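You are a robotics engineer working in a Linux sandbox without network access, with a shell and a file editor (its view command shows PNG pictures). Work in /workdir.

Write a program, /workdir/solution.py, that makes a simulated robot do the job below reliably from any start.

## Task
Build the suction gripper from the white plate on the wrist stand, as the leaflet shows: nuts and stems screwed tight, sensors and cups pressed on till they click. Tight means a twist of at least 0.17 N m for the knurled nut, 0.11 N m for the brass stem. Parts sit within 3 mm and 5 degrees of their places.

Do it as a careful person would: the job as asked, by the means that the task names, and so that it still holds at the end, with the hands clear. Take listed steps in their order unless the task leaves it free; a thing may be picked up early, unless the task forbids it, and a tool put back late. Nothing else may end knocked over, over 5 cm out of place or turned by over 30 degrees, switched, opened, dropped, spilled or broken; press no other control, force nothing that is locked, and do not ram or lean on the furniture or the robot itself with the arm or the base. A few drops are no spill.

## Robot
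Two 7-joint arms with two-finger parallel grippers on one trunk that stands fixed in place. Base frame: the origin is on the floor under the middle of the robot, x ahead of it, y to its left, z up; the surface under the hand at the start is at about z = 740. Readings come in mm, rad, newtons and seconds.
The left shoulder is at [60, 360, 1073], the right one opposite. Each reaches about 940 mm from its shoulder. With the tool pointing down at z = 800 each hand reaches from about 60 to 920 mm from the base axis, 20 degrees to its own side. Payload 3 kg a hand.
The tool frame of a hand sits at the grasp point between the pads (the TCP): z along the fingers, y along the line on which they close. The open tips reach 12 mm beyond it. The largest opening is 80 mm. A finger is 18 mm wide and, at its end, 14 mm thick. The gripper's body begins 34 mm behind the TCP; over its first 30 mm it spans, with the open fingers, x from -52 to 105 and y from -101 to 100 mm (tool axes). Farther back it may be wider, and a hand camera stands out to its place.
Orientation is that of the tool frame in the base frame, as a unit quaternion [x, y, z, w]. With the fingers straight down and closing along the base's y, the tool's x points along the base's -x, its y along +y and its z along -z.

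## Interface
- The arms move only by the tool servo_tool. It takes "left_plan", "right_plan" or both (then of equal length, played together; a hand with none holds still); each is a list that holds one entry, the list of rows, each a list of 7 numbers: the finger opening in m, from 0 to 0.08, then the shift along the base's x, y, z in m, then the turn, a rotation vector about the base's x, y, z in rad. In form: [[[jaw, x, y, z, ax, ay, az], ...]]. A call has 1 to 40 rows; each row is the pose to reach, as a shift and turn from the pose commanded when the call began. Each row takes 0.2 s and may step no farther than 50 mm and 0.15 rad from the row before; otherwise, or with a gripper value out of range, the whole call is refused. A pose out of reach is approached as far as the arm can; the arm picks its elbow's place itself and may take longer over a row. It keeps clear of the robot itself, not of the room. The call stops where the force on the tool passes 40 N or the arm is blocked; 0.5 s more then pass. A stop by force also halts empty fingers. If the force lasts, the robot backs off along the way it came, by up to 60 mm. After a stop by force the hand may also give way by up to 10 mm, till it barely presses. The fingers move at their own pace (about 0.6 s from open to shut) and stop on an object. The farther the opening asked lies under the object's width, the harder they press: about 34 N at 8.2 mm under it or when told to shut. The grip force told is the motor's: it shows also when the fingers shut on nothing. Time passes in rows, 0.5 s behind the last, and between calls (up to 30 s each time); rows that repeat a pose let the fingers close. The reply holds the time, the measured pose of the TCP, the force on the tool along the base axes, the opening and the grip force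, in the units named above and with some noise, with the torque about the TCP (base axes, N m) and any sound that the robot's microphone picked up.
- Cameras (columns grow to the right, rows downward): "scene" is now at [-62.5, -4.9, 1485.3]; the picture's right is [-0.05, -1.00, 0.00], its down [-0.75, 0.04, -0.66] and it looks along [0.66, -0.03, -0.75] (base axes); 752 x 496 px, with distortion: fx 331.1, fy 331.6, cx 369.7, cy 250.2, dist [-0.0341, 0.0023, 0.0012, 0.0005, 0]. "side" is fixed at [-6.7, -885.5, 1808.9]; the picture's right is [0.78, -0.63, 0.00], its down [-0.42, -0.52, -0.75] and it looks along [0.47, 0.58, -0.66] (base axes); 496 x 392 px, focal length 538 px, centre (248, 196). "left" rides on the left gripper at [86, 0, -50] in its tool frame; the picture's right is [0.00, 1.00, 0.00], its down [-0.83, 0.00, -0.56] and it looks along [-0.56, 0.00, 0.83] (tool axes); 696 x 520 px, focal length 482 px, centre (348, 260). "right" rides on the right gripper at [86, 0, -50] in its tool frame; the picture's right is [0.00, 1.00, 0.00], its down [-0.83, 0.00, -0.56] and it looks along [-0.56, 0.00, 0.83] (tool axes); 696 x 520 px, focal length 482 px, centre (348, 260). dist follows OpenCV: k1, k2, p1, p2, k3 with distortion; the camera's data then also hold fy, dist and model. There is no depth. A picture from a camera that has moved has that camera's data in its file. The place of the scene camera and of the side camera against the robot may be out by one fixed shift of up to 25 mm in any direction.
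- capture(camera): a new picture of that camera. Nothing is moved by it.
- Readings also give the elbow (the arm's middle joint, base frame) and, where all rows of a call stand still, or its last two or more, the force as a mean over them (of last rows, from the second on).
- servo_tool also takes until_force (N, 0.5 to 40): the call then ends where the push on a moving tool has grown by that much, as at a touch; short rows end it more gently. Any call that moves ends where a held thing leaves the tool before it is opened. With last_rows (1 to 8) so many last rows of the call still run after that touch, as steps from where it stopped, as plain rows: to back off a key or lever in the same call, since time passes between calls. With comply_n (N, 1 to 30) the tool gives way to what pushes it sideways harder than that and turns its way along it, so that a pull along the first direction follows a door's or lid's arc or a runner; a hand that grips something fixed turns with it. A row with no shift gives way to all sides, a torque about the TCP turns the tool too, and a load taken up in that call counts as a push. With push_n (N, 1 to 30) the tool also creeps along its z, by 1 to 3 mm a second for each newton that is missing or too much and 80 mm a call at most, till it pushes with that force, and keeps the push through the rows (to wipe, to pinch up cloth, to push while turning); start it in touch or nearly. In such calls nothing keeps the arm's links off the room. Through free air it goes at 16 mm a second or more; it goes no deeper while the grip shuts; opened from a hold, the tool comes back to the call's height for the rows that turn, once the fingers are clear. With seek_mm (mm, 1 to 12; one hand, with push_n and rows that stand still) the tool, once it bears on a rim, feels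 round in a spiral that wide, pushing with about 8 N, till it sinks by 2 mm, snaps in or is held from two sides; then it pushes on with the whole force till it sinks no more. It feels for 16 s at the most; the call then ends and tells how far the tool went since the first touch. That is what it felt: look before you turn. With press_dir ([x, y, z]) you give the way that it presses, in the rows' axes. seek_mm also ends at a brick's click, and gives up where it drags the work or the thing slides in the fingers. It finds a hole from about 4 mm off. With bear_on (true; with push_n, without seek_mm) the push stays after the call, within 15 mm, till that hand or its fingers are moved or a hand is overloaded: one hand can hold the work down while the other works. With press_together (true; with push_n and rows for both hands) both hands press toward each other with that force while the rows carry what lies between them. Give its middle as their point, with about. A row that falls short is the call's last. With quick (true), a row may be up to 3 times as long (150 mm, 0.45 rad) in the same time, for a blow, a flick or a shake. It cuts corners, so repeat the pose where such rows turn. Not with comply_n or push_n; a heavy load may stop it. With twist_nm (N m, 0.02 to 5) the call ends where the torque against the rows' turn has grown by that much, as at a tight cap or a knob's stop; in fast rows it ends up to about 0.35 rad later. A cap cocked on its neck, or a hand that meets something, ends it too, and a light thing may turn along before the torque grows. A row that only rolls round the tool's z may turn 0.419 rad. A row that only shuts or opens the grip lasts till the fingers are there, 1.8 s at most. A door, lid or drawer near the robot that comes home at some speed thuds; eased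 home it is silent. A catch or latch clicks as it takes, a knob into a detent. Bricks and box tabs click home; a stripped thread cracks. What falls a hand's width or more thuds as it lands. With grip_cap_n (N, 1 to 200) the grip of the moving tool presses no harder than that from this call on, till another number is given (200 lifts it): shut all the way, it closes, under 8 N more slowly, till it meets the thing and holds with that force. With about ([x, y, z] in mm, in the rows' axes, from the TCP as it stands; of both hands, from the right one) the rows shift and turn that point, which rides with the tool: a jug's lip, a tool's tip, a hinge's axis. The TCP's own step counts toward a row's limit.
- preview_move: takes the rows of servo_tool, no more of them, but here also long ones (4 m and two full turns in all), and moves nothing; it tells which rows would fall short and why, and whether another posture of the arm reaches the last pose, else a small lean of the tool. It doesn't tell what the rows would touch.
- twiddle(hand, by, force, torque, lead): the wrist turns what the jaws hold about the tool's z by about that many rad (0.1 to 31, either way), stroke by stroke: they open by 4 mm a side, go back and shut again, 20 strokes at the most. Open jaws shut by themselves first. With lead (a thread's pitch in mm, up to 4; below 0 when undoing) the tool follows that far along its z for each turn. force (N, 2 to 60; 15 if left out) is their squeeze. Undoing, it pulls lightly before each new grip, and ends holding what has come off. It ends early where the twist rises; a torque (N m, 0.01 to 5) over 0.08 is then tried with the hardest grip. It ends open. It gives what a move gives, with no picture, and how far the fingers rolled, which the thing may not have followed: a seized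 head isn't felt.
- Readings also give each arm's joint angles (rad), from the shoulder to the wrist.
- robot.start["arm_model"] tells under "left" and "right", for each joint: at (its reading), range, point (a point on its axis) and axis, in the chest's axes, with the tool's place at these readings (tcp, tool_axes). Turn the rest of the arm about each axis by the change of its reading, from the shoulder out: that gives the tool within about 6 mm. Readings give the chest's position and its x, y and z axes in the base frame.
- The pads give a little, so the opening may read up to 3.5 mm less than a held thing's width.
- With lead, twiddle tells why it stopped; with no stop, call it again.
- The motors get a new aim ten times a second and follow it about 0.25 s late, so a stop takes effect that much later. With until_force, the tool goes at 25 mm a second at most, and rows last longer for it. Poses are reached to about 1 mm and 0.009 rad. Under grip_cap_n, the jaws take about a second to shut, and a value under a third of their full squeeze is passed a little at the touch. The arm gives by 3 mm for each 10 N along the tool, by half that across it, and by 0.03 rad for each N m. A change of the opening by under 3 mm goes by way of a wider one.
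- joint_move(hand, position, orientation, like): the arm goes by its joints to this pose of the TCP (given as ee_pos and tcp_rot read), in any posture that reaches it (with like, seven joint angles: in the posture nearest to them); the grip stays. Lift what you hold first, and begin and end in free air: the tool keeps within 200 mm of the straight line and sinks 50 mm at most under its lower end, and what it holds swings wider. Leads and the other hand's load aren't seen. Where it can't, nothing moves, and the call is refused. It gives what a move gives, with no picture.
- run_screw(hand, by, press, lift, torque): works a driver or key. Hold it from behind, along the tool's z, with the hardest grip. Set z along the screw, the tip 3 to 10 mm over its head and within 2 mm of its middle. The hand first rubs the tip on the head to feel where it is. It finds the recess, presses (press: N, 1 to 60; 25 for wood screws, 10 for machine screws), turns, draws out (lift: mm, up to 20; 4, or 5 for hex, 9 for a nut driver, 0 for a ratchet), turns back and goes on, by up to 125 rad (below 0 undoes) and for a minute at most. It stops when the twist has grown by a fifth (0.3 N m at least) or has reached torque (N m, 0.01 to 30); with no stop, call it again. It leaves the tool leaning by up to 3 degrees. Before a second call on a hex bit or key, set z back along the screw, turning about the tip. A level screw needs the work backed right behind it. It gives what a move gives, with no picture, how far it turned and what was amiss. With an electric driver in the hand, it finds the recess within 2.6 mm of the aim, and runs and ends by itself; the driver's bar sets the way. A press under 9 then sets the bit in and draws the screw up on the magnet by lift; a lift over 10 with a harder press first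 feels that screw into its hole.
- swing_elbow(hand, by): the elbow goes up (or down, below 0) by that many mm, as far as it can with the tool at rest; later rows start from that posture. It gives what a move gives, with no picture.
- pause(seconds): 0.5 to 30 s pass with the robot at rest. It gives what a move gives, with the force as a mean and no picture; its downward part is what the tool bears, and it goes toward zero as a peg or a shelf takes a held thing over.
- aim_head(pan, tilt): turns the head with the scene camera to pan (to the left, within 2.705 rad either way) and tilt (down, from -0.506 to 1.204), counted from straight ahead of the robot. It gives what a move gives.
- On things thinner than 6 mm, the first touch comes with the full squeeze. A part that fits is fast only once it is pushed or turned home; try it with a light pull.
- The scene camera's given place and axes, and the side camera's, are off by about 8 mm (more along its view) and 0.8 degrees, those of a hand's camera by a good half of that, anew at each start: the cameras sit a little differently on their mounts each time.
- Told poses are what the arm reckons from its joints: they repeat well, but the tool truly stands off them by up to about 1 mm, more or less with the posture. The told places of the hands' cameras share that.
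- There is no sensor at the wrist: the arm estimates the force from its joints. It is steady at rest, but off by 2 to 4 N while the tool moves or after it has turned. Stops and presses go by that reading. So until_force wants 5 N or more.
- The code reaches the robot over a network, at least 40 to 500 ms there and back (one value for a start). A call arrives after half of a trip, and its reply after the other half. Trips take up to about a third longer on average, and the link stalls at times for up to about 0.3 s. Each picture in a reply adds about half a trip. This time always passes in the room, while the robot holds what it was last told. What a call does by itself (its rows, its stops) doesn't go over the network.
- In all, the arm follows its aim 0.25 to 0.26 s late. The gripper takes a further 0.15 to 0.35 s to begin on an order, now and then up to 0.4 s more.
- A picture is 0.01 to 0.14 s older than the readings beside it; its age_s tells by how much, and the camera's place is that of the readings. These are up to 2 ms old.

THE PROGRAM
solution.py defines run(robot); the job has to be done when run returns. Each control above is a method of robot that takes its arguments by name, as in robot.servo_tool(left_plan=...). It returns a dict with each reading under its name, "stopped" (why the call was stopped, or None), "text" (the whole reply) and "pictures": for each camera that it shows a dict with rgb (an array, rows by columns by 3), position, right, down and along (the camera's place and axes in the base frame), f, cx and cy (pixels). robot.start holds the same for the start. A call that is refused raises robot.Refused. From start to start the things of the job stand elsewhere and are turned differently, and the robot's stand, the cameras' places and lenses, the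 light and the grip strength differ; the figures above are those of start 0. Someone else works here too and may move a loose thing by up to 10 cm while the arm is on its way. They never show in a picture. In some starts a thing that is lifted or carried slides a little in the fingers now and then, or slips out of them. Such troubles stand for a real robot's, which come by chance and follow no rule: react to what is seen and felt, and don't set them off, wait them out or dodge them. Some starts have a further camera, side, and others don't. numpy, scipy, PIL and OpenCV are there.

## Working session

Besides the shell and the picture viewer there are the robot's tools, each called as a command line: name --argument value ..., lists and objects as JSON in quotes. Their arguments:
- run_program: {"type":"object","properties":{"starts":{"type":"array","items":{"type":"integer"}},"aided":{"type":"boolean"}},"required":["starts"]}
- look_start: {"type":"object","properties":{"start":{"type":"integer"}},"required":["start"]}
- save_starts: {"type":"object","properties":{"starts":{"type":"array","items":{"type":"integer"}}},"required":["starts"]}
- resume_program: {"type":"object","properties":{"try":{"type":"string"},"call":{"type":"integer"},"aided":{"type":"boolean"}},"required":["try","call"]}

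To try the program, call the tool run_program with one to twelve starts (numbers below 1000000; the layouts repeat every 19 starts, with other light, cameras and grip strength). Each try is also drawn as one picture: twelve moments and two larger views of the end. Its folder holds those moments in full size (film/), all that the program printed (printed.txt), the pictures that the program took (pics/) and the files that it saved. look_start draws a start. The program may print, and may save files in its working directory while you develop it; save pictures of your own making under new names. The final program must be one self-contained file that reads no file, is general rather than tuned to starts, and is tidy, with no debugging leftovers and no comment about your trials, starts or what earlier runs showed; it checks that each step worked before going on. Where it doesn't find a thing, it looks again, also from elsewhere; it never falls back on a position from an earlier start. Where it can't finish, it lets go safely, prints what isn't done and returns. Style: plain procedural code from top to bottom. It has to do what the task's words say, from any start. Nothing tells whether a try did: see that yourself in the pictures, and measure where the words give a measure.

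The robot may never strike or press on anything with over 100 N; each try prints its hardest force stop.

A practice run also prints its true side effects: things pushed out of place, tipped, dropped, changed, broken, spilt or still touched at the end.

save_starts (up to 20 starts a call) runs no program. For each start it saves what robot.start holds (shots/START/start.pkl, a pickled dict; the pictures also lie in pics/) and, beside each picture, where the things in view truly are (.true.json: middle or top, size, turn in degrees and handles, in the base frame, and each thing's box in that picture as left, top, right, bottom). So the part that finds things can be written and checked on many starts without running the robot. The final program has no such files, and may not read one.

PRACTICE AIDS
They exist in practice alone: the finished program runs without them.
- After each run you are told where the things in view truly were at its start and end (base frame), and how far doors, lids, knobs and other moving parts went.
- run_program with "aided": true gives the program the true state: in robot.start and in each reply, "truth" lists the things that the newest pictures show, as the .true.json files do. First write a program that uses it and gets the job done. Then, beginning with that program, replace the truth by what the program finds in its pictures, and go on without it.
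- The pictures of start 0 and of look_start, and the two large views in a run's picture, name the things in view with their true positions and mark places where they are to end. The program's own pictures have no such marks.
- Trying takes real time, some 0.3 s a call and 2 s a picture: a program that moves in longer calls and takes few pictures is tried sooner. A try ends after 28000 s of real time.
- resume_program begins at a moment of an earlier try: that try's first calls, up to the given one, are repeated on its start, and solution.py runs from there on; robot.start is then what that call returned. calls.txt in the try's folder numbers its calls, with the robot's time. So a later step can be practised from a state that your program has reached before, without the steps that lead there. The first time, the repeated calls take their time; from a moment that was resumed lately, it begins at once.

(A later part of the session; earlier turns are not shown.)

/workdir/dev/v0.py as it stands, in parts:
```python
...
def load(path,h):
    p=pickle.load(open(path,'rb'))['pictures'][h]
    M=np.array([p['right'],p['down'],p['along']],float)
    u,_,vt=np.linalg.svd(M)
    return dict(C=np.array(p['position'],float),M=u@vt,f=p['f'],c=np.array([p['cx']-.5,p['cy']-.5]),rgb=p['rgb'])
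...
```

```bash
cd /workdir/dev; cat src/6*
```

```text
# ---------------------------------------------------------------------------------------------------------------------
# Picking up and putting down
# ---------------------------------------------------------------------------------------------------------------------

ROOM_NEEDED = (4.5, 8)


def opening_for(kind):
    return WIDTH[kind] + (12.0 if kind in SEATS else 22.0)


def seat_of(kind, offset=0.0):
    """The part as it is to sit, at this offset along the plate."""
    base = ([thing for thing in things_of("plate") if thing["fitted"] and kind in SEATS] + [the("stand")])[0]
    axes = turned(heading(base))
    return make(kind, [*(base["p"] + offset * axes[:, 0])[:2], TABLE + HOME[kind]], axes)


def on_rest(across=0.0):
    """The plate as it lies on its rest, this far off the middle."""
    return make("plate", placed(the("rest"), [0, across, height_of("rest")]), the("rest")["R"])


def parts_at(plate, margin):
    """The loose small parts that reach into the plate's footprint or into this margin round it."""
    reach = SHAPES["plate"][0].max(axis=0)[:2] + margin
    return [part for part in loose(*SEATS)
            if (abs(placed(seen_from(plate, part), SKIN[part["kind"]])[:, :2]) < reach).all(axis=1).any()]


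def built_before(kind):
    """What may be on the stand by the time that a part of this kind is fetched."""
    last = max(index for index, step in enumerate(STEPS) if step[0] == kind)
    return [seat_of(*step) for step in STEPS[:last]]


def grasps_of(thing, onward, fine=False):
    """Poses that hold the thing, with their costs. Onward ones take it straight to its seat, or upright if it lies."""
    kind = thing["kind"]
    floor = placed(thing, SKIN[kind])[:, 2].min() - (height_of("rest") if kind == "plate" else 0)
    if abs(thing["R"][2, 2]) > 0.9:
        turns, spot = np.arange(-36, 37, 1 if kind in SEATS else 12) * np.pi / 12, placed(thing, UP * GRIP_HEIGHT[kind])
        spot[2] = max(spot[2], middle(thing)[2])
    elif kind in SEATS:
        turns, spot = np.arange(-3, 4, 2 if onward else 1) * np.pi, placed(thing, UP * LYING_GRIP[kind])
    else:
        return
    if onward or kind == "plate":
        pitches = [0] if tilt_of(thing) < 0.5 else [0.44]
    else:
        pitches = np.arange(-8, 5, 1 if fine else 2) * 0.11
    shifts = [(0, 0, 0)]
    if kind in HOLES:
        shifts = list(product([0], (0, -4, 4, -8, 8), (0, -6) if fine and kind == "spacer" else [0]))
    elif fine:
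        shifts = list(product((0, -4, 4), (0, -3, 3), (0, -3)))
    for turn, pitch in product(turns, pitches):
        tool = tool_at([*spot, heading(thing) + turn, pitch])
        lack = max(lowest(pitch, max(floor, TABLE)) - spot[2], 0)
        off_flats = abs(wrapped(turn, np.pi / 3)) > 0.1 and kind == "stem"
        for shift in shifts:
            yield (np.append(placed(tool, shift - UP * lack / np.cos(pitch)), [heading(thing) + turn, pitch]),
                   14 * abs(pitch) + 9 * off_flats + 2 * span(shift))


def ways_to_hold(things, hands, onward, more=(), least=2.5, fine=False):
    """(hand, thing, grasp) for the grasps that have room and are in reach, the best first."""
    ways = []
    for thing in things:
        points = obstacles(others(thing) + list(more), thing["p"])
        for grasp, cost in grasps_of(thing, onward, fine):
            able = [hand for hand in hands if strain(hand, grasp) < np.inf]
            gap = clearance(grasp, opening_for(thing["kind"]), points) if able else 0
            for hand in able if gap > least else []:
                effort = strain(hand, grasp) + abs(grasp[3] - bearing(hand, grasp)) + 3 * (hand != cell["hand"])
                ways.append((cost + effort + 100 / min(gap, 16) - 8 * just_inspected(hand, thing, grasp),
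                             (hand, thing, grasp)))
    return [way for _, way in sorted(ways, key=lambda pair: pair[0])]


def has_room(thing, points, gap):
    return any(clearance(grasp, opening_for(thing["kind"]), points) > gap for grasp, _ in grasps_of(thing, True))


def just_inspected(hand, thing, grasp):
    last_hand, last_thing, last_grasp = cell["inspected"]
    return hand == last_hand and thing is last_thing and span((grasp - last_grasp)[3:]) < 0.6


def held_by(tool, thing):
    """The thing in the tool frame once the fingers have pushed it into their middle."""
    load = seen_from(tool, thing)
    return dict(load, p=load["p"] * [1, 0, 1])


def pose_for(load, place, yaw, pitch):
    """The pose that sets the load down with its middle over the place and its lowest point on it."""
    hanging = carried_by(tool_at([0, 0, 0, yaw, pitch]), load)
    corner = placed(hanging, np.vstack(SHAPES[load["kind"]]))[:, 2].min()
    return np.append(place - [*middle(hanging)[:2], corner], [yaw, pitch])


def tipping_pitch(load):
    """The pitch that stands the load up; a nut on edge or a cup on its lip is only leaned over till it topples."""
    pitch = np.arctan2(-load["R"][0, 2], -load["R"][2, 2])
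    return -0.7 if load["kind"] == "nut" or abs(pitch) > 1.3 else pitch


def free_places(things, room):
    """Places with this much room, off the plate's way, each with a merit for more room and for keeping off the edge."""
    taken = 1 - cell["bench"]
    if loose("plate"):
        corners = SHAPES["plate"][0]
        taken |= footprint(on_rest(), [np.vstack([corners, placed(seen_from(on_rest(), seat_of("plate")), corners)])])
    for thing in things:
        taken |= footprint(thing, SHAPES[thing["kind"]])
        if thing["kind"] in HOLES and thing["p"][2] < TABLE + 30:
            taken |= footprint(thing, [slab(10, 110, 0)])
    places = np.array([[x, y, TABLE] for x in range(400, 760, 18) for y in range(-540, 541, 18)])
    rooms, edges = (sample(cv2.distanceTransform(free, cv2.DIST_L2, 5) * CHART_STEP, on_chart(places))
                    for free in (1 - taken, cell["bench"]))
    return list(zip(places[rooms > room], (np.minimum(rooms, 65) / 4 + np.minimum(edges, 150) / 12)[rooms > room]))


def ledges(things):
    """Free places on the holder and on the plate, with their merits; beside them a hand that lies over has room."""
    spots = {"holder": [(-68, 0), (68, 0)] + [(x, y) for x in (-28, 28) for y in (-40, 40)],
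             "plate": [(side * x, y) for side in (-1, 1) for x in (58, 105, 145, 180) for y in (-17, 17)]}
    places = [(placed(thing, [x, y, height_of(thing["kind"])]), 0 if thing["fitted"] else 15)
              for thing in things for x, y in spots.get(thing["kind"], [])]
    return [(place, merit) for place, merit in places
            if all(span(place - thing["p"]) > 40 for thing in things if thing["kind"] in SEATS)]


def ways_to_put(hand, load, start, pitch, takers, things):
    """Poses that put the load down where one of the takers can pick it up onward, the best first."""
    kind, tipping = load["kind"], abs(pitch - start[4]) > 0.5
    future, yaws = things + built_before(kind), start[3] + np.arange(-9, 10) * np.pi / 6
    if kind == "plate":
        places = [(on_rest(y)["p"], -0.75 * abs(y)) for y in range(-27, 28, 3) if not parts_at(on_rest(y), 3)]
        yaws = [start[3] + wrapped(heading(the("rest")) - start[3], np.pi)]
    else:
        places = free_places(future, span(SKIN[kind][:, :2]).max() + 27) + (ledges(things) if pitch < -0.9 else [])
    options = []
    for place, merit in places:
        ease = [strain(taker, np.append(place + 20 * UP, [bearing(taker, place), 0])) for taker in takers]
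        for yaw in yaws if min(ease) < np.inf else []:
            pose = np.append(place + 25 * UP, [yaw, pitch])
            effort = strain(hand, pose) + abs(yaw - start[3]) + 2 * tipping * abs(winding(hand, pose))
            if effort < np.inf:
                options.append((effort + np.minimum(ease, 30).sum() + span(place - start[:3]) / 60 - merit, place, yaw))
    now, later = obstacles(things), obstacles(things if tipping else future)
    needed = ROOM_NEEDED[0] if kind == "plate" or tipping else ROOM_NEEDED[1] + 2
    for _, place, yaw in sorted(options, key=lambda option: option[0]):
        pose = pose_for(load, place, yaw, pitch)
        pose[2] = np.clip(lowest(pitch), pose[2], pose[2] + (1 if tipping and pitch < -0.9 else 10))
        if clearance(pose, opening_for(kind), now) > needed - 1 \
                and any(min(strain(taker, grasp) for taker in takers) < np.inf
                        and clearance(grasp, opening_for(kind), later) > needed + 0.3
                        for grasp, _ in grasps_of(carried_by(tool_at(pose), load), True)):
            yield pose


def path_over(start, goal, things, load=None):
    """The corners from a pose in free air to just over the goal and down to it."""
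    return route(start, raised(goal, 40) if load else backed(goal, 60), 60, things, load) + [goal]


def pick_up(hand, thing, grasp):
    kind = thing["kind"]
    cell["inspected"] = (None, None, None)
    if span((pose_of(hand) - grasp)[3:]) > 0.05:
        travel(hand, backed(grasp, 55))
    move(hand, backed(grasp, 36))
    move(hand, grasp, until_force=12)
    if span(tool_of(hand)["p"] - grasp[:3]) > 2.5:
        raise Setback(f"the fingers did not get round the {kind}")
    load = held_by(tool_of(hand), thing)
    set_jaw(hand, 0, grip_cap_n=200)
    trace("GRASP", hand, brief(thing), grasp, "load", load["p"], "opening", reading(hand, "opening"))  # DEV
    if not WIDTH[kind] - 7 < reading(hand, "opening") < WIDTH[kind] + 3:
        raise Setback(f"the fingers did not close on the {kind}")
    cell["things"], cell["load"] = others(thing), load
    move(hand, *([raised(grasp, 3)] if grasp[4] else []), backed(grasp, 55), pace=25)


def check_load(hand):
    """Measures how the load sits in the fingers; returns whether it is still about as it was picked up."""
    load, tool = cell["load"], tool_of(hand)
    kind = load["kind"]
    view = look(hand)
    view["floor"] = len(view["light"]) - 2
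    features = [([piece], "rgb") for piece in HOLES.get(kind, [])] + [(SHAPES[kind], "rgb")]
    slide, turn = (0.05, 0) if kind in HOLES else (0.3, 0.1 if kind == "stem" else 0.01)
    slack = [slide, 1, 3, 0.002, 0.004, turn]
    held, share = fit([view], carried_by(tool, load), features, slack, (5, 3, 1.5, 0.8), turned(heading(tool)))
    cell["load"] = seen_from(tool, held)
    trace("LOAD", kind, load["p"], "->", cell["load"]["p"], "share", round(share, 2))  # DEV
    return span((cell["load"]["p"] - load["p"]) * [1, 1, 0.4]) < 2.5 and share > 0.35


def let_go(hand, opening, distance=55):
    """Opens the fingers and draws them back; what is left of a push makes that way shorter."""
    cell["load"] = None
    set_jaw(hand, np.clip(reading(hand, "opening") + 8 * (cell["jaw"][hand] == 0), opening, 80))
    move(hand, backed(pose_of(hand), distance), pace=30, until_force=30)


def release(hand):
    """Lets go of the load where it rests and keeps its new place."""
    thing = carried_by(tool_of(hand), cell["load"])
    if tilt_of(thing) < 0.5:
        levels = supports(thing["p"]) + [TABLE + height_of("rest")] * (thing["kind"] == "plate")
        level = min(levels, key=lambda z: abs(z - thing["p"][2]))
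        thing.update(p=np.append(thing["p"][:2], level), R=turned(heading(thing)))
    trace("PUT", hand, brief(thing), pose_of(hand))  # DEV
    cell["things"].append(dict(thing, moves=thing["moves"] + 1))
    let_go(hand, opening_for(thing["kind"]))


def put_down(hand, pose):
    travel(hand, raised(pose, 30))
    check_load(hand)
    move(hand, raised(pose, 12))
    move(hand, raised(pose, -1), pace=3, until_force=7)
    release(hand)


def set_down(hand):
    """Puts the load on a free place nearby or, failing that, on what is under it."""
    start, load = pose_of(hand), cell["load"]
    for pose in unlike(ways_to_put(hand, load, start, start[4], [hand], cell["things"]), 10):
        if can_reach(hand, *path_over(start, pose, cell["things"], load)):
            return put_down(hand, pose)
    move(hand, raised(start, lowest(start[4]) - start[2]), until_force=7)
    let_go(hand, opening_for(load["kind"]))


def plan_shift(things, takers):
    """A way to move one of the things to where a taker can go on with it: (hand, thing, grasp, pose to put it)."""
    lying = [thing for thing in things if tilt_of(thing) > 0.5]
    for tipping, fine in ((True, False), (False, False), (False, True)):
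        ways = ways_to_hold(lying if tipping else things, SIDE, tipping, least=2 if fine else 4, fine=fine)
        for hand, thing, grasp in ways[:30 if fine else 10]:
            work_with(hand)
            there = path_over(pose_of(hand), grasp, cell["things"])
            if not can_reach(hand, *there):
                continue
            load, clear = held_by(tool_at(grasp), thing), backed(grasp, 55)
            puts = ways_to_put(hand, load, grasp, tipping_pitch(load) if tipping else grasp[4], takers, others(thing))
            useful = (pose for pose in puts if tipping or thing["kind"] == "plate" or span(pose - grasp) > 40)
            for pose in unlike(useful, 12):
                if can_reach(hand, *there[:-1], *path_over(clear, pose, others(thing), load)):
                    return hand, thing, grasp, pose
    return None


def carry_out(plan):
    """Takes the next step of a planned shift, first a close look and then the move; returns whether there is a plan."""
    trace("PLAN", plan and (plan[0], brief(plan[1]), plan[2], plan[3]))  # DEV
    if plan and just_inspected(*plan[:3]):
        pick_up(*plan[:3])
        put_down(plan[0], plan[3])
    elif plan:
        inspect(*plan[:3])
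    return bool(plan)


def unlike(poses, count):
    """The first few poses that differ clearly from those before them."""
    tried = []
    for pose in poses:
        if all(span((pose - other) / [120, 120, 120, 0.4, 0.4]) > 1 for other in tried):
            yield pose
            tried.append(pose)
            if len(tried) == count:
                return


def pinches(thing):
    """(merit, grasp, opening) for the low, slanting grasps that catch at least the near edge of a part."""
    body, points = placed(thing, SKIN[thing["kind"]]), obstacles(others(thing), thing["p"])
    yaws = heading(the("stand")) + np.arange(48) * np.pi / 24
    for yaw, pitch, margin in product(yaws, np.linspace(-0.6, -1.23, 10), (8, 20)):
        level = body @ turned(yaw)
        centre, opening = (level.min(axis=0) + level.max(axis=0)) / 2, np.ptp(level[:, 1]) + margin
        height = lowest(pitch, max(body[:, 2].min(), TABLE))
        nearing = (np.array([*(turned(yaw) @ (centre + [short, 0, 0]))[:2], height, yaw, pitch])
                   for short in range(30, -1, -2) if opening < 80)
        for grasp in list(takewhile(lambda pose: clearance(pose, opening, points) > 1, nearing))[-1:]:
            local = (body - grasp[:3]) @ tool_at(grasp)["R"]
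            caught = np.mean((abs(local[:, 0]) < 9) & (local[:, 2] < 12))
            if caught > 0.02:
                yield 150 * min(caught, 0.3) + margin / 4, grasp, opening


def draw_out(thing):
    """Draws a small part that no proper grasp reaches into the open; returns whether there was a way."""
    ways = []
    for (merit, grasp, opening), hand in product(pinches(thing), SIDE):
        grasp = grasp + [0, 0, 0, wrapped(winding(hand, grasp)) - winding(hand, grasp), 0]
        if strain(hand, grasp) < np.inf:
            ways.append((strain(hand, grasp) - merit + 3 * (hand != cell["hand"]), hand, grasp, opening))
    for _, hand, grasp, opening in sorted(ways, key=lambda way: way[0])[:40]:
        work_with(hand)
        if can_reach(hand, *path_over(pose_of(hand), grasp, cell["things"])):
            trace("DRAW OUT", hand, brief(thing), grasp, opening, _)  # DEV
            cell["jaw"][hand] = opening
            travel(hand, backed(grasp, 60))
            move(hand, grasp, pace=10, until_force=12)
            set_jaw(hand, 0, grip_cap_n=7)
            cell["things"], cell["load"] = others(thing), held_by(tool_of(hand), thing)
            move(hand, backed(grasp, 100), pace=12)
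            set_down(hand)
            return True
    return False


def overlap(thing, points):
    """How many of the points lie inside the box round the thing."""
    local, corners = (points - thing["p"]) @ thing["R"], SKIN[thing["kind"]]
    return ((local > corners.min(axis=0)) & (local < corners.max(axis=0))).all(axis=1).sum()


def strokes(spacer, points):
    """(start, shift) for the shut fingers: across the top of a spacer on edge, or else from on it into the open."""
    top = np.append(middle(spacer)[:2], placed(spacer, SKIN["spacer"])[:, 2].max() + 12)
    if tilt_of(spacer) > 1:
        for across in np.outer([1, -1], spacer["R"][:, 2] * [1, 1, 0]):
            yield top - 8 * UP - 32 * across, 45 * across
        return
    for distance, angle in product(range(30, 171, 20), np.arange(24) * np.pi / 12):
        way = distance * turned(angle)[:, 0]
        flat = make("spacer", [*(top + way)[:2], TABLE], turned(heading(spacer)))
        passed = [overlap(dict(spacer, p=spacer["p"] + share * way), points) for share in np.linspace(0, 1, 9)]
        if max(passed) <= passed[0] and not overlap(flat, points) and has_room(flat, points, ROOM_NEEDED[1]):
            for along in (0, -25, 25):
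                yield top + along * flat["R"][:, 0], way


def nudge(spacer):
    """Tips over or slides free a spacer that cannot be gripped as it lies; returns whether there was a way."""
    points = obstacles(others(spacer), spacer["p"])
    for start, way in strokes(spacer, points):
        for pitch, hand, turn in product((0, 0.15, 0.3, 0.5), SIDE, sorted(np.arange(-6, 7) / 4, key=abs)):
            first = np.append(start, [bearing(hand, start) + turn, pitch])
            last = first + [*way, 0, 0]
            if all(strain(hand, pose) < 10 and clearance(pose, 0, points) > 4 for pose in np.linspace(first, last, 9)):
                trace("NUDGE", hand, brief(spacer), first, last)  # DEV
                cell["jaw"][hand] = 0.0
                travel(hand, raised(first, 30))
                move(hand, first, pace=5, until_force=8)
                if tilt_of(spacer) > 1:
                    move(hand, last, pace=5, until_force=15)
                else:
                    send(hand, np.zeros((10, 6)), push_n=8, press_dir=[0, 0, -1])
                    move(hand, pose_of(hand) + last - first, pace=5, push_n=8, press_dir=[0, 0, -1])
                let_go(hand, 0)
                survey()
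                return True
    return False


def end_grasps(hand, plate, goal, points):
    """Deep grasps on this hand's end of the plate, in pairs for where it lies and its goal, the roomiest first."""
    def grasp_on(thing, distance):
        spot, yaw = placed(thing, [SIDE[hand] * np.sign(thing["R"][1, 0]) * distance, 0, 0]), -SIDE[hand] * np.pi / 2
        return np.array([*spot[:2], max(spot[2], lowest(0)), yaw + wrapped(heading(thing) - yaw, np.pi), 0])

    pairs = [(grasp_on(plate, distance), grasp_on(goal, distance)) for distance in range(125, 176, 10)]
    pairs = [pair for pair in pairs if max(strain(hand, grasp) for grasp in pair) < np.inf]
    gaps = [min(clearance(*way, points) for way in product(pair, (WIDTH["plate"], opening_for("plate"))))
            for pair in pairs]
    return [pairs[index] for index in np.argsort(gaps)[::-1] if gaps[index] > 2]


def move_both(pivot, corners, pace, force):
    """Shifts and turns both hands as one about the pivot, till they meet that force."""
    rows = [[*step[:3], 0, 0, step[3]] for step in between(np.array([np.zeros(5), *corners]), pace, 0.06)]
    send("left", rows, **as_plan("right", rows), about=(pivot - tool_of("right")["p"]).tolist(), until_force=force)
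    cell["aim"]["right"] = tool_of("right")


def carry_by_ends(plate, goal, pairs):
    """Lifts the plate with both hands over all that is in its way and sets it down at the goal."""
    opening = opening_for("plate")
    height = max(route(first, last, opening, others(plate), held_by(tool_at(first), plate))[0][2] - first[2]
                 for first, last in pairs.values())
    lift = raised(np.zeros(5), height)
    across = [*(goal["p"] - plate["p"])[:2], 0, wrapped(heading(goal) - heading(plate), np.pi), 0]
    trace("CARRY", brief(plate), brief(goal), height, pairs)  # DEV
    park(cell["hand"])
    try:
        for hand, (grasp, _) in pairs.items():
            cell["jaw"][hand] = opening
            move(hand, *route(pose_of(hand), raised(grasp, 40), opening, cell["things"]))
            move(hand, grasp, until_force=12)
        for hand in SIDE:
            set_jaw(hand, 0, grip_cap_n=20)
            if abs(reading(hand, "opening") - WIDTH["plate"]) > 4:
                raise Setback("the fingers did not close on the end of the plate")
        move_both(plate["p"], [lift, lift + across], 15, 25)
        stopped = cell["reply"]["stopped"]
        move_both(goal["p"], [-lift], max(height / 35, 3), 8)
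        if stopped:
            raise Setback(f"the plate did not get to its rest: {stopped}")
    finally:
        for hand in SIDE:
            set_jaw(hand, opening)
        for hand in SIDE:
            let_go(hand, opening)


def lay_back(plate):
    """One move toward getting a plate whose middle no hand can get at onto its rest; returns whether there was one."""
    points = obstacles(others(plate) + built_before("plate"))
    for goal in map(on_rest, (0, -9, 9, -18, 18, -27, 27)):
        pairs = {hand: end_grasps(hand, plate, goal, points) for hand in SIDE}
        trace("LAY BACK", brief(plate), brief(goal), [len(v) for v in pairs.values()], [brief(t) for t in parts_at(goal, 6)])  # DEV
        if all(pairs.values()) and not parts_at(goal, 6) and has_room(goal, points, ROOM_NEEDED[0] + 0.3):
            if not carry_out(plan_shift(parts_at(plate, 2), SIDE)):
                carry_by_ends(plate, goal, {hand: pairs[hand][0] for hand in SIDE})
                survey()
            return True
    return carry_out(plan_shift(parts_at(on_rest(), 24) + parts_at(plate, 24), SIDE))


def shift(things, takers):
    """One move toward getting one of the things free, upright and to a taker; returns whether there was one."""
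    near = [other for other in loose(*SEATS) if other["moves"] < 2
            and 0 < min(span(other["p"] - thing["p"]) for thing in things) < 130]
    things = [thing for thing in things if thing["moves"] < 6]
    return (carry_out(plan_shift(things, takers))
            or any(nudge(thing) for thing in things if thing["kind"] == "spacer")
            or carry_out(plan_shift(near, SIDE))
            or any(draw_out(thing) for thing in things
                   if thing["kind"] in SEATS and not (upright(thing) and ways_to_hold([thing], SIDE, True))))


def is_awkward(thing):
    """Whether a part lies, stands on something, or could no longer be picked up when its turn comes."""
    small = thing["kind"] in SEATS
    return (not upright(thing) or small and thing["p"][2] > TABLE + 5
            or not ways_to_hold([thing], SIDE, True, built_before(thing["kind"]), ROOM_NEEDED[small]))


def make_room():
    """Stands up what lies, and moves the parts that could no longer be picked up once the plate is on."""
    for _ in range(60):
        large = obstacles(things_of("stand", "spacer", "rest", "holder"))
        if any(lay_back(plate) for plate in loose("plate") if not has_room(plate, large, 2.5)):
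            continue
        awkward = list(filter(is_awkward, loose("plate", *SEATS)))
        trace("AWKWARD", *[brief(thing) for thing in awkward])  # DEV
        if not awkward or not shift(awkward, SIDE):
            return


def fetch(hand, kind):
    """Ends with a part of this kind upright in this hand."""
    for _ in range(14):
        if not loose(kind):
            raise Setback(f"no loose {kind} is to be seen")
        ways = ways_to_hold(filter(upright, loose(kind)), [hand], True)[:12]
        if ways:
            work_with(hand)
        way = next((way for way in ways if can_reach(hand, *path_over(pose_of(hand), way[2], cell["things"]))), None)
        if way and just_inspected(*way):
            return pick_up(*way)
        if way:
            inspect(*way)
        elif not shift(loose(kind), [hand]):
            break
    raise Setback(f"no {kind} can be picked up")
```

```bash
cd /workdir/dev; cat devhooks.py; cat x_plate2.py; cat x_stop.py; cat allmock.sh; cat tr.sh ev.sh; cat t45.py; cat off.py
```

```text
# DEV hooks
import sys, pickle, time, traceback, base64, zlib
np.set_printoptions(precision=2, suppress=True, linewidth=300)
DEV = {"n": 0, "calls": 0, "setbacks": 0, "max_setbacks": MAX_SETBACKS}
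def trace(*a):
    line = " ".join(str(v) for v in (f"[{DEV['calls']} {cell.get('reply', {}).get('time', 0):.0f}s p{DEV['n']}]",) + a)
    with open("trace.txt", "a") as f: f.write(line + "\n")
def brief(t):
    return f"{t['kind']}({t['p'][0]:.1f},{t['p'][1]:.1f},{t['p'][2]:.1f} y{np.degrees(heading(t)):.1f} t{np.degrees(tilt_of(t)):.0f} s{t.get('score', 0):.2f})"
def extra():
    return [l.replace("the force on the tool changed by as much as was asked", "touch").split("; the commanded")[0][:200] for l in cell["reply"]["text"].split("\n") if not l.startswith(("left_", "right_", "left joints", "right joints", "chest", "head", "time", "stops so far"))] or ""
class Spy:
    def __init__(self, robot): self.r = robot; self.start = robot.start; self.Refused = robot.Refused
    def __getattr__(self, name):
        def call(**kw):
            DEV["calls"] += 1
            reply = getattr(self.r, name)(**kw)
            if name == "capture":
                DEV["n"] += 1
                DEV["truth"] = reply.get("truth")
            return reply
        return call
_make_view = make_view
def make_view(hand, picture):
    if "robot" in cell:
        ok, jpg = cv2.imencode(".png", picture["rgb"][..., ::-1])
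        pickle.dump({"hand": hand, "picture": dict(picture, rgb=None), "png": jpg, "truth": DEV.get("truth"), "tool": tool_of(hand),
                     "cell": {k: cell[k] for k in ("things", "mount", "tint", "load", "part")}}, open(f"v{DEV['n']:03d}.pkl", "wb"))
    return _make_view(hand, picture)
def dev_start(steps):
    cell["robot"] = Spy(cell["robot"])
    if STATE:
        state = pickle.loads(zlib.decompress(base64.b64decode(STATE)))
        steps = state.pop("steps"); DEV.update(state.pop("dev")); cell.update(state)
    return steps
def dev_step(steps):
    trace("STEP", steps[0], "cpu", round(time.process_time()))
    state = {k: v for k, v in cell.items() if k not in ("robot", "reply")}
    pickle.dump(dict(state, steps=steps, dev={"calls": DEV["calls"], "n": DEV["n"]}), open(f"state{DEV['calls']}.pkl", "wb"))
def dev_setback(setback):
    trace("SETBACK", setback, "@", ">".join(f.name for f in traceback.extract_tb(setback.__traceback__)))
    DEV["setbacks"] += 1
    if DEV["setbacks"] > DEV["max_setbacks"]: raise RuntimeError("dev stop")
_run = run
def run(robot):
    if STATE: robot.start["arm_model"] = None
    try: _run(robot)
    except RuntimeError as e:
        if str(e) != "dev stop": raise
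    print("time", cell["reply"]["time"], "calls", DEV["calls"], "pictures", DEV["n"], "setbacks", DEV["setbacks"])
# practice drops: the jaws are opened for a moment during a carry
DROPS = {}
_send = send
def send(hand, rows, **options):
    load = cell["load"]
    if load and not options and len(rows) >= 4 and DEV.get("drops", 0) < 9 and RNG.random() < DROPS.get(load["kind"], 0) * min(len(rows), 12) / 8:
        DEV["drops"] = DEV.get("drops", 0) + 1
        DROPS[load["kind"]] *= 0.7
        k = int(RNG.integers(max(len(rows) - DEV.get("late", 99), 0), len(rows) - 1)); rows = list(rows[:k + 4])
        plan = as_plan(hand, rows)
        for row in plan[f"{hand}_plan"][0][k:]: row[0] = min(float(reading(hand, "opening")) + 12, 80) / 1000
        cell["reply"] = cell["robot"].servo_tool(**plan)
        cell["aim"][hand] = tool_of(hand)
        trace("PRACTICE DROP", load["kind"], k, len(rows), tool_of(hand)["p"], ">".join(f.name for f in traceback.extract_stack()[-5:-1]))
        return _send(hand, np.zeros((1, 6)))
    return _send(hand, rows, **options)
_dev_start = dev_start
def dev_start(steps):
    global RNG
    RNG = np.random.default_rng(int(cell["robot"].start["pictures"]["scene"]["rgb"].sum()) if "scene" in (cell["robot"].start.get("pictures") or {}) else 1)
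    steps = _dev_start(steps)
    for t in cell["things"]: t.setdefault("moves", 0)
    return steps
_dev_setback = dev_setback
def dev_setback(setback):
    DEV["last"] = DEV.get("last", []) + [str(setback)]
    _dev_setback(setback)
    if "slipped" not in str(setback) and DEV["last"][-3:] == [str(setback)] * 3: raise RuntimeError("dev stop")
_dev_step = dev_step
def dev_step(steps):
    _dev_step(steps)
    if steps[0][0] == "nut": raise RuntimeError("dev stop")
_bring_over = bring_over
LEFT = {"spacer": 0, "plate": 3}
def bring_over(hand, pose, seat):
    kind = seat["kind"]
    if LEFT.get(kind):
        LEFT[kind] -= 1; DROPS[kind] = 9
    try: _bring_over(hand, pose, seat)
    finally: DROPS[kind] = 0
DEV["late"] = 7
_dev_step = dev_step
def dev_step(steps):
    _dev_step(steps)
    if steps[0][0] == "nut": raise RuntimeError("dev stop")
cd /workdir/dev; rm -f /tmp/m*.out; echo ${@:-$(seq 0 18)} | tr ' ' '\n' | xargs -P2 -I{} sh -c 'timeout 300 python mock.py {} > /tmp/m{}.out 2>&1'; for f in $(ls -v /tmp/m*.out); do tail -4 $f | tr '\n' ' '; echo; done
# tr.sh run from to : compact trace between call numbers
awk -v a=$2 -v b=$3 '/^\[/{n=substr($1,2)+0; if(n>=a&&n<=b)print}' /workdir/runs/$1/trace.txt | grep -v -e 'every row is in reach' -e AWKWARD ${4:+-e "$4"} | sed -e 's/  */ /g; s/array//g; s/the force on the tool changed by as much as was asked/touch/; s/; the commanded.*//; s/ {} / /; s/\[ /[/g; s/ \]/]/g; s/send right/R/; s/send left/L/' | cut -c1-${W:-210}
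# ev.sh run from to : events only
W=${W:-150} bash tr.sh $1 $2 $3 | grep "GRASP\|NUDGE\|LAY\|PUT\|DRAW\|SETBACK\|PRACTICE\|STEP\|GONE\|EXTRA" | sed 's/ load .*opening/ open/; s/run>fit_part>//; s/\([0-9][0-9][0-9]\)\.[0-9]*/\1/g; s/ [0-9]*s p/ p/'
from off import *
import re
ims=[]; data=[]
for d in sorted(glob.glob('/workdir/runs/039*/trace.txt')+glob.glob('/workdir/runs/024*/trace.txt')+glob.glob('/workdir/runs/035*/trace.txt')):
    run=d.split('/')[-2]
    for m in re.finditer(r'p(\d+)\] (INSPECT \w+ plate\([^)]*\) -> |ON SEAT )plate\(([-\d.]+),([-\d.]+),([-\d.]+) y([-\d.]+) t(\d+) s([\d.]+)',open(d).read()):
        n=int(m.group(1)); x,y,z,yaw,t,s=map(float,m.groups()[2:])
        if t>6 or (m.group(2).startswith('ON') and s<.42): continue
        reset(); views=[lv(run,k) for k in (n-1,n)]; plate=make('plate',[x,y,z],turned(np.radians(yaw)))
        tilt=[t['tilt'] for v in views for t in v['truth'] if t['name']=='white tool plate'][:1]
        X,Y=np.meshgrid(np.arange(-130,130,.5),np.arange(-28,28,.5)); P=placed(plate,np.stack([X,Y,X*0+8],-1))
        row=[np.where(in_sight(v,project(v,P)),sample(v['light'],project(v,P)),np.nan).astype(np.float32) for v in views]
        data.append((run,n,m.group(2)[:7],tilt,row))
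pickle.dump(data,open('/tmp/marks.pkl','wb')); print(len(data))
for run,n,w,tilt,row in data[:7]+data[-3:]:
    ims+= [np.nan_to_num(r).astype(np.uint8) for r in row]; print(run,n,w,tilt)
sheet(ims,2)
import glob,pickle,json,time,sys,os
src=''.join(open(f).read() for f in sorted(glob.glob('/workdir/dev/src/[0-9]*.py')))
open('/tmp/sol.py','w').write(src); exec(compile(src,'/tmp/sol.py','exec'))
np.set_printoptions(precision=2,suppress=True,linewidth=200)
NAMES={'spacer block':'spacer','white tool plate':'plate','knurled nut':'nut','brass stem':'stem','part sensor':'sensor','suction cup':'cup','stem holder':'holder','plate rest':'rest','leaflet':'leaflet'}
def reset():
    cell.clear(); cell.update(tint={},mount={h:np.zeros(6) for h in SIDE},things=[])
def loadv(path,h):
    r=pickle.load(open(path,'rb')); v=make_view(h,r['pictures'][h]); v['raw']=r['pictures'][h]['rgb']; v['truth']=r.get('truth',[]); return v
def draw(v,items,c,rad,size=300):
    k=3; im=cv2.resize((255*(v['raw']/255.)**.7).astype(np.uint8),None,fx=k,fy=k,interpolation=cv2.INTER_CUBIC)
    r=int(rad*pixels_per_mm(v,c)*k); m=(project(v,c)+.5)*k-.5
    out=cv2.resize(cv2.getRectSubPix(im,(2*r,2*r),tuple(m)),(size,size),interpolation=cv2.INTER_AREA if 2*r>size else cv2.INTER_CUBIC)
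    for t,pieces in items:
        loc,_=outline(v,t,pieces)
        for p in project(v,placed(t,loc)):
            q=((p+.5)*k-.5-m)*size/(2*r)+size/2-.5; cv2.circle(out,tuple(np.round(q).astype(int)),1,(255,0,255),-1)
    return out[...,::-1]
def sheet(ims,n,path='/tmp/a.png'):
    ims=list(ims)
    while len(ims)%n: ims.append(ims[0]*0)
    cv2.imwrite(path,np.vstack([np.hstack(ims[i:i+n]) for i in range(0,len(ims),n)]))
def lv(run,n):
    """load view n of a dev run; sets cell to the state at that picture"""
    r=pickle.load(open(f'/workdir/runs/{run}/v{n:03d}.pkl','rb')); p=dict(r['picture'],rgb=cv2.imdecode(r['png'],1)[...,::-1])
    cell.update(r['cell']); v=make_view(r['hand'],p); v['raw']=p['rgb']; v['truth']=r['truth'] or []; v['tool']=r['tool']; return v
def brief(t):
    return f"{t['kind']}({t['p'][0]:.1f},{t['p'][1]:.1f},{t['p'][2]:.1f} y{np.degrees(heading(t)):.1f} t{np.degrees(tilt_of(t)):.0f} s{t.get('score', 0):.2f})" if t else None
def trace(*a): print(*a)
def fixup():
    for t in cell["things"]: t.setdefault("moves",0)
def lstate(path,start):
    cell.update(pickle.load(open(path,'rb')))
    fixup()
    class R: pass
    R.start=pickle.load(open(f'/workdir/shots/{start}/start.pkl','rb')); cell['robot']=R
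def laststate(d): return max(glob.glob(d+'/state*.pkl'),key=lambda f:int(f.split('state')[1][:-4]))
```

```bash
cd /workdir/dev; cat > t46.py <<'E'
import pickle,numpy as np
data=pickle.load(open('/tmp/marks.pkl','rb'))
X,Y=np.meshgrid(np.arange(-130,130,.5),np.arange(-28,28,.5))
for run,n,w,tilt,row in data:
    out=[]
    for r in row:
        for s in (1,-1):
            res=[]
            for m in (1,-1):
                box=(abs(X-55*s)<19)&(abs(Y+17*s*m)<5)
                v=r[box]
                if np.isnan(v).mean()>0.1: res.append('  -  '); continue
                v=v[~np.isnan(v)]
                res.append('%.3f'%(1-np.percentile(v,10)/np.percentile(v,80)))
            out.append('/'.join(res))
    print(run,n,w,tilt,*out)
E
python t46.py; ls /workdir/runs | tail -30; cat mock.py | head -80
```

```text
024_start100 37 INSPECT []   -  /  -   0.332/0.061 0.507/0.082   -  /  -  
024_start100 49 INSPECT [] 0.375/0.020   -  /  -     -  /  -   0.589/0.032
024_start100 52 ON SEAT [] 0.352/0.016   -  /  -   0.341/0.017 0.536/0.027
024_start101 51 INSPECT []   -  /  -   0.279/0.052   -  /  -     -  /  -  
024_start101 63 INSPECT []   -  /  -   0.297/0.064   -  /  -     -  /  -  
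024_start101 66 ON SEAT []   -  /  -   0.257/0.027   -  /  -   0.290/0.088
024_start102 61 INSPECT [] 0.299/0.019   -  /  -     -  /  -   0.506/0.036
024_start102 64 ON SEAT [] 0.256/0.019   -  /  -   0.267/0.019 0.438/0.024
024_start103 66 INSPECT [] 0.302/0.032   -  /  -     -  /  -   0.551/0.062
024_start103 69 ON SEAT [] 0.277/0.018   -  /  -   0.267/0.034   -  /  -  
024_start104 52 INSPECT []   -  /  -   0.366/0.062 0.541/0.163   -  /  -  
024_start104 55 ON SEAT []   -  /  -   0.331/0.069 0.446/0.088 0.280/0.055
024_start105 40 INSPECT [] 0.315/0.027   -  /  -     -  /  -   0.501/0.031
024_start105 52 INSPECT [] 0.317/0.023   -  /  -     -  /  -   0.511/  -  
024_start105 55 ON SEAT [] 0.276/0.013   -  /  -   0.279/0.027   -  /  -  
024_start106 43 INSPECT [] 0.316/0.020   -  /  -     -  /  -   0.518/0.034
024_start106 46 ON SEAT [] 0.284/0.023   -  /  -   0.286/0.030 0.445/0.034
024_start107 89 INSPECT [] 0.305/0.018   -  /  -     -  /  -   0.532/0.030
024_start107 92 ON SEAT [] 0.266/0.019   -  /  -   0.274/0.021 0.445/0.026
024_start108 43 INSPECT [] 0.303/0.027   -  /  -     -  /  -   0.520/0.019
024_start108 46 ON SEAT [] 0.266/0.016   -  /  -   0.268/0.017 0.436/0.024
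024_start109 46 INSPECT [] 0.318/0.025   -  /  -     -  /  -   0.507/0.064
024_start109 49 ON SEAT [] 0.287/0.014   -  /  -   0.287/0.030 0.448/0.057
035_start113 68 INSPECT []   -  /  -   0.356/0.055 0.529/  -     -  /  -  
035_start113 71 ON SEAT []   -  /  -   0.318/0.069   -  /  -   0.335/0.049
035_start115 40 INSPECT [] 0.349/0.016   -  /  -     -  /  -     -  /  -  
035_start115 43 ON SEAT [] 0.306/0.016   -  /  -   0.294/0.017   -  /  -  
035_start116 28 INSPECT [] 0.287/0.019   -  /  -     -  /  -   0.504/0.033
035_start116 43 INSPECT [] 0.292/0.018   -  /  -     -  /  -   0.509/0.034
035_start116 46 ON SEAT [] 0.261/0.017   -  /  -   0.257/0.019 0.444/0.031
035_start117 34 INSPECT []   -  /  -   0.289/0.054 0.453/0.050   -  /  -  
035_start117 46 INSPECT [] 0.307/0.017   -  /  -     -  /  -   0.539/0.027
035_start117 49 ON SEAT [] 0.279/0.017   -  /  -   0.275/0.017   -  /  -  
035_start119 37 INSPECT []   -  /  -   0.352/0.059 0.556/0.047   -  /  -  
035_start119 49 INSPECT [] 0.279/0.041   -  /  -     -  /  -   0.521/0.027
035_start119 52 ON SEAT [] 0.253/0.019   -  /  -   0.245/0.019 0.398/0.037
035_start120 54 INSPECT []   -  /  -   0.383/0.065 0.518/0.107   -  /  -  
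035_start120 66 INSPECT []   -  /  -   0.369/0.061 0.516/0.123   -  /  -  
035_start120 69 ON SEAT []   -  /  -   0.328/0.045   -  /  -   0.356/0.038
035_start121 58 INSPECT [] 0.366/0.016   -  /  -     -  /  -   0.572/0.052
035_start121 61 ON SEAT [] 0.341/0.014   -  /  -   0.337/0.034 0.502/0.036
039_start100 37 INSPECT [0]   -  /  -   0.335/0.062 0.499/0.079   -  /  -  
039_start100 49 INSPECT [0] 0.366/0.019   -  /  -     -  /  -   0.584/0.033
039_start100 88 INSPECT [0] 0.372/0.015   -  /  -     -  /  -   0.551/0.035
039_start100 118 INSPECT [0] 0.361/0.018   -  /  -     -  /  -   0.571/0.031
039_start102 58 INSPECT [0] 0.298/0.019   -  /  -     -  /  -   0.502/0.029
039_start102 88 INSPECT [0] 0.301/0.019   -  /  -     -  /  -   0.512/0.031
039_start102 130 INSPECT [180] 0.035/0.036   -  /  -     -  /  -   0.059/0.029
039_start102 160 INSPECT [0] 0.296/0.020   -  /  -     -  /  -   0.516/0.023
039_start102 163 ON SEAT [0] 0.262/0.016   -  /  -   0.271/0.023 0.411/0.030
039_start103 70 INSPECT [0] 0.302/0.029   -  /  -     -  /  -   0.514/0.104
039_start103 100 INSPECT [0] 0.310/0.032   -  /  -     -  /  -   0.514/0.092
039_start103 102 ON SEAT [0] 0.275/0.015   -  /  -   0.261/0.028   -  /  -  
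039_start103 120 ON SEAT [0] 0.274/0.020   -  /  -   0.267/0.033   -  /  -  
039_start105 40 INSPECT [0] 0.318/0.020   -  /  -     -  /  -   0.488/0.041
039_start105 59 INSPECT [0] 0.319/0.019   -  /  -     -  /  -   0.472/0.042
039_start105 68 INSPECT [0] 0.317/0.023   -  /  -     -  /  -   0.497/0.029
039_start105 73 INSPECT [0] 0.322/0.021   -  /  -     -  /  -     -  /  -  
039_start105 107 INSPECT [0] 0.309/0.021   -  /  -     -  /  -   0.521/  -  
039_start105 112 INSPECT [0] 0.304/0.018   -  /  -     -  /  -     -  /  -  
039_start106 43 INSPECT [0] 0.317/0.020   -  /  -     -  /  -   0.534/0.038
039_start108 43 INSPECT [0] 0.303/0.027   -  /  -     -  /  -   0.542/0.019
039_start108 79 INSPECT [180] 0.027/0.024   -  /  -     -  /  -   0.026/0.022
039_start108 109 INSPECT [180] 0.026/0.023   -  /  -     -  /  -   0.030/0.027
039_start108 139 INSPECT [180] 0.020/0.015   -  /  -     -  /  -   0.048/0.033
039_start108 142 ON SEAT [180] 0.026/0.017   -  /  -   0.020/0.016 0.035/0.022
039_start110 155 INSPECT [0] 0.309/0.029   -  /  -     -  /  -   0.525/0.025
039_start110 188 INSPECT [180] 0.044/0.018   -  /  -     -  /  -   0.069/0.026
039_start110 195 INSPECT [180]   -  /  -   0.048/0.046 0.037/0.087   -  /  -  
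039_start110 223 INSPECT [180]   -  /  -   0.058/0.052 0.029/0.111   -  /  -  
039_start110 252 INSPECT [0] 0.309/0.029   -  /  -     -  /  -   0.494/0.026
039_start110 255 ON SEAT [0] 0.266/0.017   -  /  -   0.268/0.020 0.451/0.026
039_start128 46 INSPECT [0] 0.314/0.019   -  /  -     -  /  -     -  /  -  
039_start128 76 INSPECT [180] 0.053/0.019   -  /  -     -  /  -     -  /  -  
035_start114
035_start115
035_start116
035_start117
035_start118
035_start119
035_start120
035_start121
036_start122
036_start123
036_start124
036_start125
036_start126
036_start127
036_start128
036_start129
036_start130
036_start131
036_start133
036_start137
037_start128
038_start128
039_start100
039_start102
039_start103
039_start105
039_start106
039_start108
039_start110
039_start128
import os,sys,glob,json,pickle,shutil
os.environ['OMP_NUM_THREADS']='1'; os.environ['OPENBLAS_NUM_THREADS']='1'
s=int(sys.argv[1]); import warnings; warnings.filterwarnings('ignore',message='.*(multiply|cast)')
src=''.join(open(f).read() for f in sorted(glob.glob('/workdir/dev/src/[0-9]*.py')))+'\nMAX_SETBACKS=0\nSTATE=""\n'+open('/workdir/dev/devhooks.py').read()
shutil.rmtree(f'/tmp/mock{s}',ignore_errors=True); os.makedirs(f'/tmp/mock{s}'); os.chdir(f'/tmp/mock{s}')
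open('sol.py','w').write(src); exec(compile(src,f'/tmp/mock{s}/sol.py','exec')); cv2.setNumThreads(1)
NAMES={'spacer block':'spacer','white tool plate':'plate','knurled nut':'nut','brass stem':'stem','part sensor':'sensor','suction cup':'cup','stem holder':'holder','plate rest':'rest','leaflet':'leaflet'}
T={}
for f in glob.glob(f'/workdir/shots/{s}/pics/*.true.json')+glob.glob(f'/workdir/shots/{s}/*.true.json'):
    j=json.load(open(f))
    for t in (j if isinstance(j,list) else j['things']): T[t['name'],tuple(t['centre'])]=t
for f in glob.glob(f'/workdir/runs/009_start{s}/sv_*.pkl'):
    for t in pickle.load(open(f,'rb'))['truth']:
        if not any(k[0]==t['name'] and span(np.subtract(k[1],t['centre']))<25 for k in T): T[t['name'],tuple(t['centre'])]=t
W=[]
for t in T.values():
    k=NAMES.get(t['name'])
    if k:
        R=turned(np.radians(t['yaw']+(90 if s!=17 else -90)*(t['tilt']>45)),np.pi/2*(t['tilt']>45)); p=t['centre']-R[:,2]*height_of(k)/2
        if t['tilt']<45: p[2]=min((740,750,752),key=lambda z:abs(z-p[2]))
        W.append(make(k,p,R))
h=[t for t in W if t['kind']=='holder'][0]['p']
STAND=make('stand',[660 if s==8 or h[0]<665 else 710,round((h[1]-305)/50)*50,740],turned(np.pi/2)); W.append(STAND)
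0 and print(s,'stand',STAND['p'],'plate',[(t['p']-STAND['p'],round(np.degrees(heading(t)))) for t in W if t['kind']=='plate'],{k:sum(t['kind']==k for t in W) for k in SEATS})
COL={'stand':[(40,72,58),(20,20,20),(130,125,120),(200,200,200),(200,200,200)],'leaflet':[(160,155,135)],'holder':[(90,90,92)],'rest':[(30,30,30)]*3,'spacer':[(30,60,130)],'plate':[(190,188,175)],'nut':[(35,35,35)],'stem':[(130,100,25)]*3,'sensor':[(55,75,62)]*2+[(215,110,35)],'cup':[(35,35,35)]*3}
class Mock:
    class Refused(Exception): pass
    def __init__(self):
        self.start=pickle.load(open(f'/workdir/shots/{s}/start.pkl','rb')); self.t=0
        self.tool={h:make('tool',self.start[h+'_ee_pos'],turned(0,np.pi)) for h in SIDE}; self.yaw={h:0. for h in SIDE}; self.open={h:80 for h in SIDE}; self.held=None; self.worst=99
    def reply(self,stopped=None,text='',tz=0):
        r={'stopped':stopped,'text':text,'time':self.t}
        for h in SIDE:
            q7=SIDE[h]*(self.yaw[h]-bearing(h,self.tool[h]['p'])); assert -3.65<q7<2.08,(h,q7)
            a=[2.077-q7,-3.648-q7] if h=='right' else [q7+3.648,q7-2.077]
            r.update({h+'_ee_pos':self.tool[h]['p'].copy(),h+'_tcp_rot':Rotation.from_matrix(self.tool[h]['R']).as_quat(),h+'_wrist_force':[0,0,0],h+'_ft_torque':[0,0,tz],h+'_opening':self.open[h],h+'_grasp_force':0,h+'_joint angles':[0]*6+[q7],h+" joints allow a turn about the tool's z of":a})
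        return r
    def preview_move(self,**kw):
        (k,v),=kw.items()
        if len(v[0])>40: raise self.Refused('rows')
        return {'text':'every row is in reach'}
    def servo_tool(self,**kw):
        h='left' if 'left_plan' in kw else 'right'; rows=np.array(kw[h+'_plan'][0]); assert len(rows)<=40 and 0<=rows[0,0]<=.08
        t0=self.tool[h]; self.t+=.2*len(rows)+.8; stop=None; text=''; tz=0; jaw=rows[0,0]*1000
        if self.held and self.held[0]==h and jaw>0:
            w=self.held[1]; self.held=None
            if tilt_of(w)<.2: w['R']=turned(heading(w))
            if 'seat' not in w: w['p'][2]+=min((740,757),key=lambda z:abs(z-placed(w,SKIN[w['kind']])[:,2].min()))-placed(w,np.vstack(SHAPES[w['kind']]))[:,2].min()
        if not self.held:
            self.open[h]=jaw
            if jaw==0:
                w=min([w for w in W if w['kind'] in WIDTH],key=lambda w:span(middle(w)-t0['p']))
                if span(middle(w)-t0['p'])<22: self.held=(h,w,held_by(t0,w)); self.open[h]=WIDTH[w['kind']]-1
        for r in rows:
            n=make('tool',t0['p']+r[1:4]*1000,Rotation.from_rotvec(r[4:]).as_matrix()@t0['R']); o=self.tool[h]
            d=Rotation.from_matrix(n['R']@o['R'].T).as_rotvec(); assert span(n['p']-o['p'])<=50 and (span(d)<=.15 or span(d[:2])<.01 and span(d)<.419),(d,n['p']-o['p'])
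            self.yaw[h]+=wrapped(heading(n)-heading(o)); self.tool[h]=n
            if self.held and self.held[0]==h:
                w=self.held[1]; k=w['kind']; c=carried_by(n,self.held[2])
                if 'seat' in w:
                    if k in TIGHT:
                        w['p'][2]=max(w['p'][2]+d[2]/6.28*1.25,740+HOME[k]); tz=.4*(w['p'][2]==740+HOME[k]); self.open[h]=WIDTH[k]-2+5*tz*abs(np.sin(4*self.yaw[h]))
                    elif 'until_force' in kw and not text: stop='touch'; n['p'][2]+=740+HOME[k]-w['p'][2]; w['p'][2]=740+HOME[k]; text='heard: snap'; break
                else:
                    w.update(p=c['p'],R=c['R']); z=740+HOME[k]+{'nut':8,'stem':3.5,'sensor':8,'cup':6}.get(k,0)
                    if abs(w['p'][0]-STAND['p'][0])<3 and abs(w['p'][1]-STAND['p'][1])<170 and z-6<w['p'][2]<z and 'until_force' in kw:
                        n['p'][2]+=z-w['p'][2]; w['p'][2]=z; w['seat']=1; stop='touch'; break
            ob=obstacles([w for w in W if not (self.held and w is self.held[1]) and span(middle(w)-n['p'])>35],n['p'])
            g=clearance(np.append(n['p'],[heading(n),np.arctan2(-n['R'][2,0],-n['R'][2,2])]),self.open[h],ob)
            g=g if g>0 or n['p'][2]>780 else 99
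            if g<1.5: trace('COLLISION',g,n['p'])
            self.worst=min(self.worst,g)
        return self.reply(stop,text,tz)
    def capture(self,camera):
        t=self.tool[camera]; ax=CAMERA_AXES_IN_TOOL@t['R'].T; v={'eye':placed(t,CAMERA_IN_TOOL),'axes':ax,'f':481.8*2,'centre':np.array([695.5,519.5])}
        im=np.zeros((1040,1392,3),np.uint8); im[:]=(90,80,60)
        def poly(P,c):
            d=(P-v['eye'])@ax[2]-8
            if d.max()<=0: return
            if d.min()<0: P=np.vstack([P[d>0]]+[a+(b-a)*da/(da-db) for a,da in zip(P[d>0],d[d>0]) for b,db in zip(P[d<=0],d[d<=0])])
```

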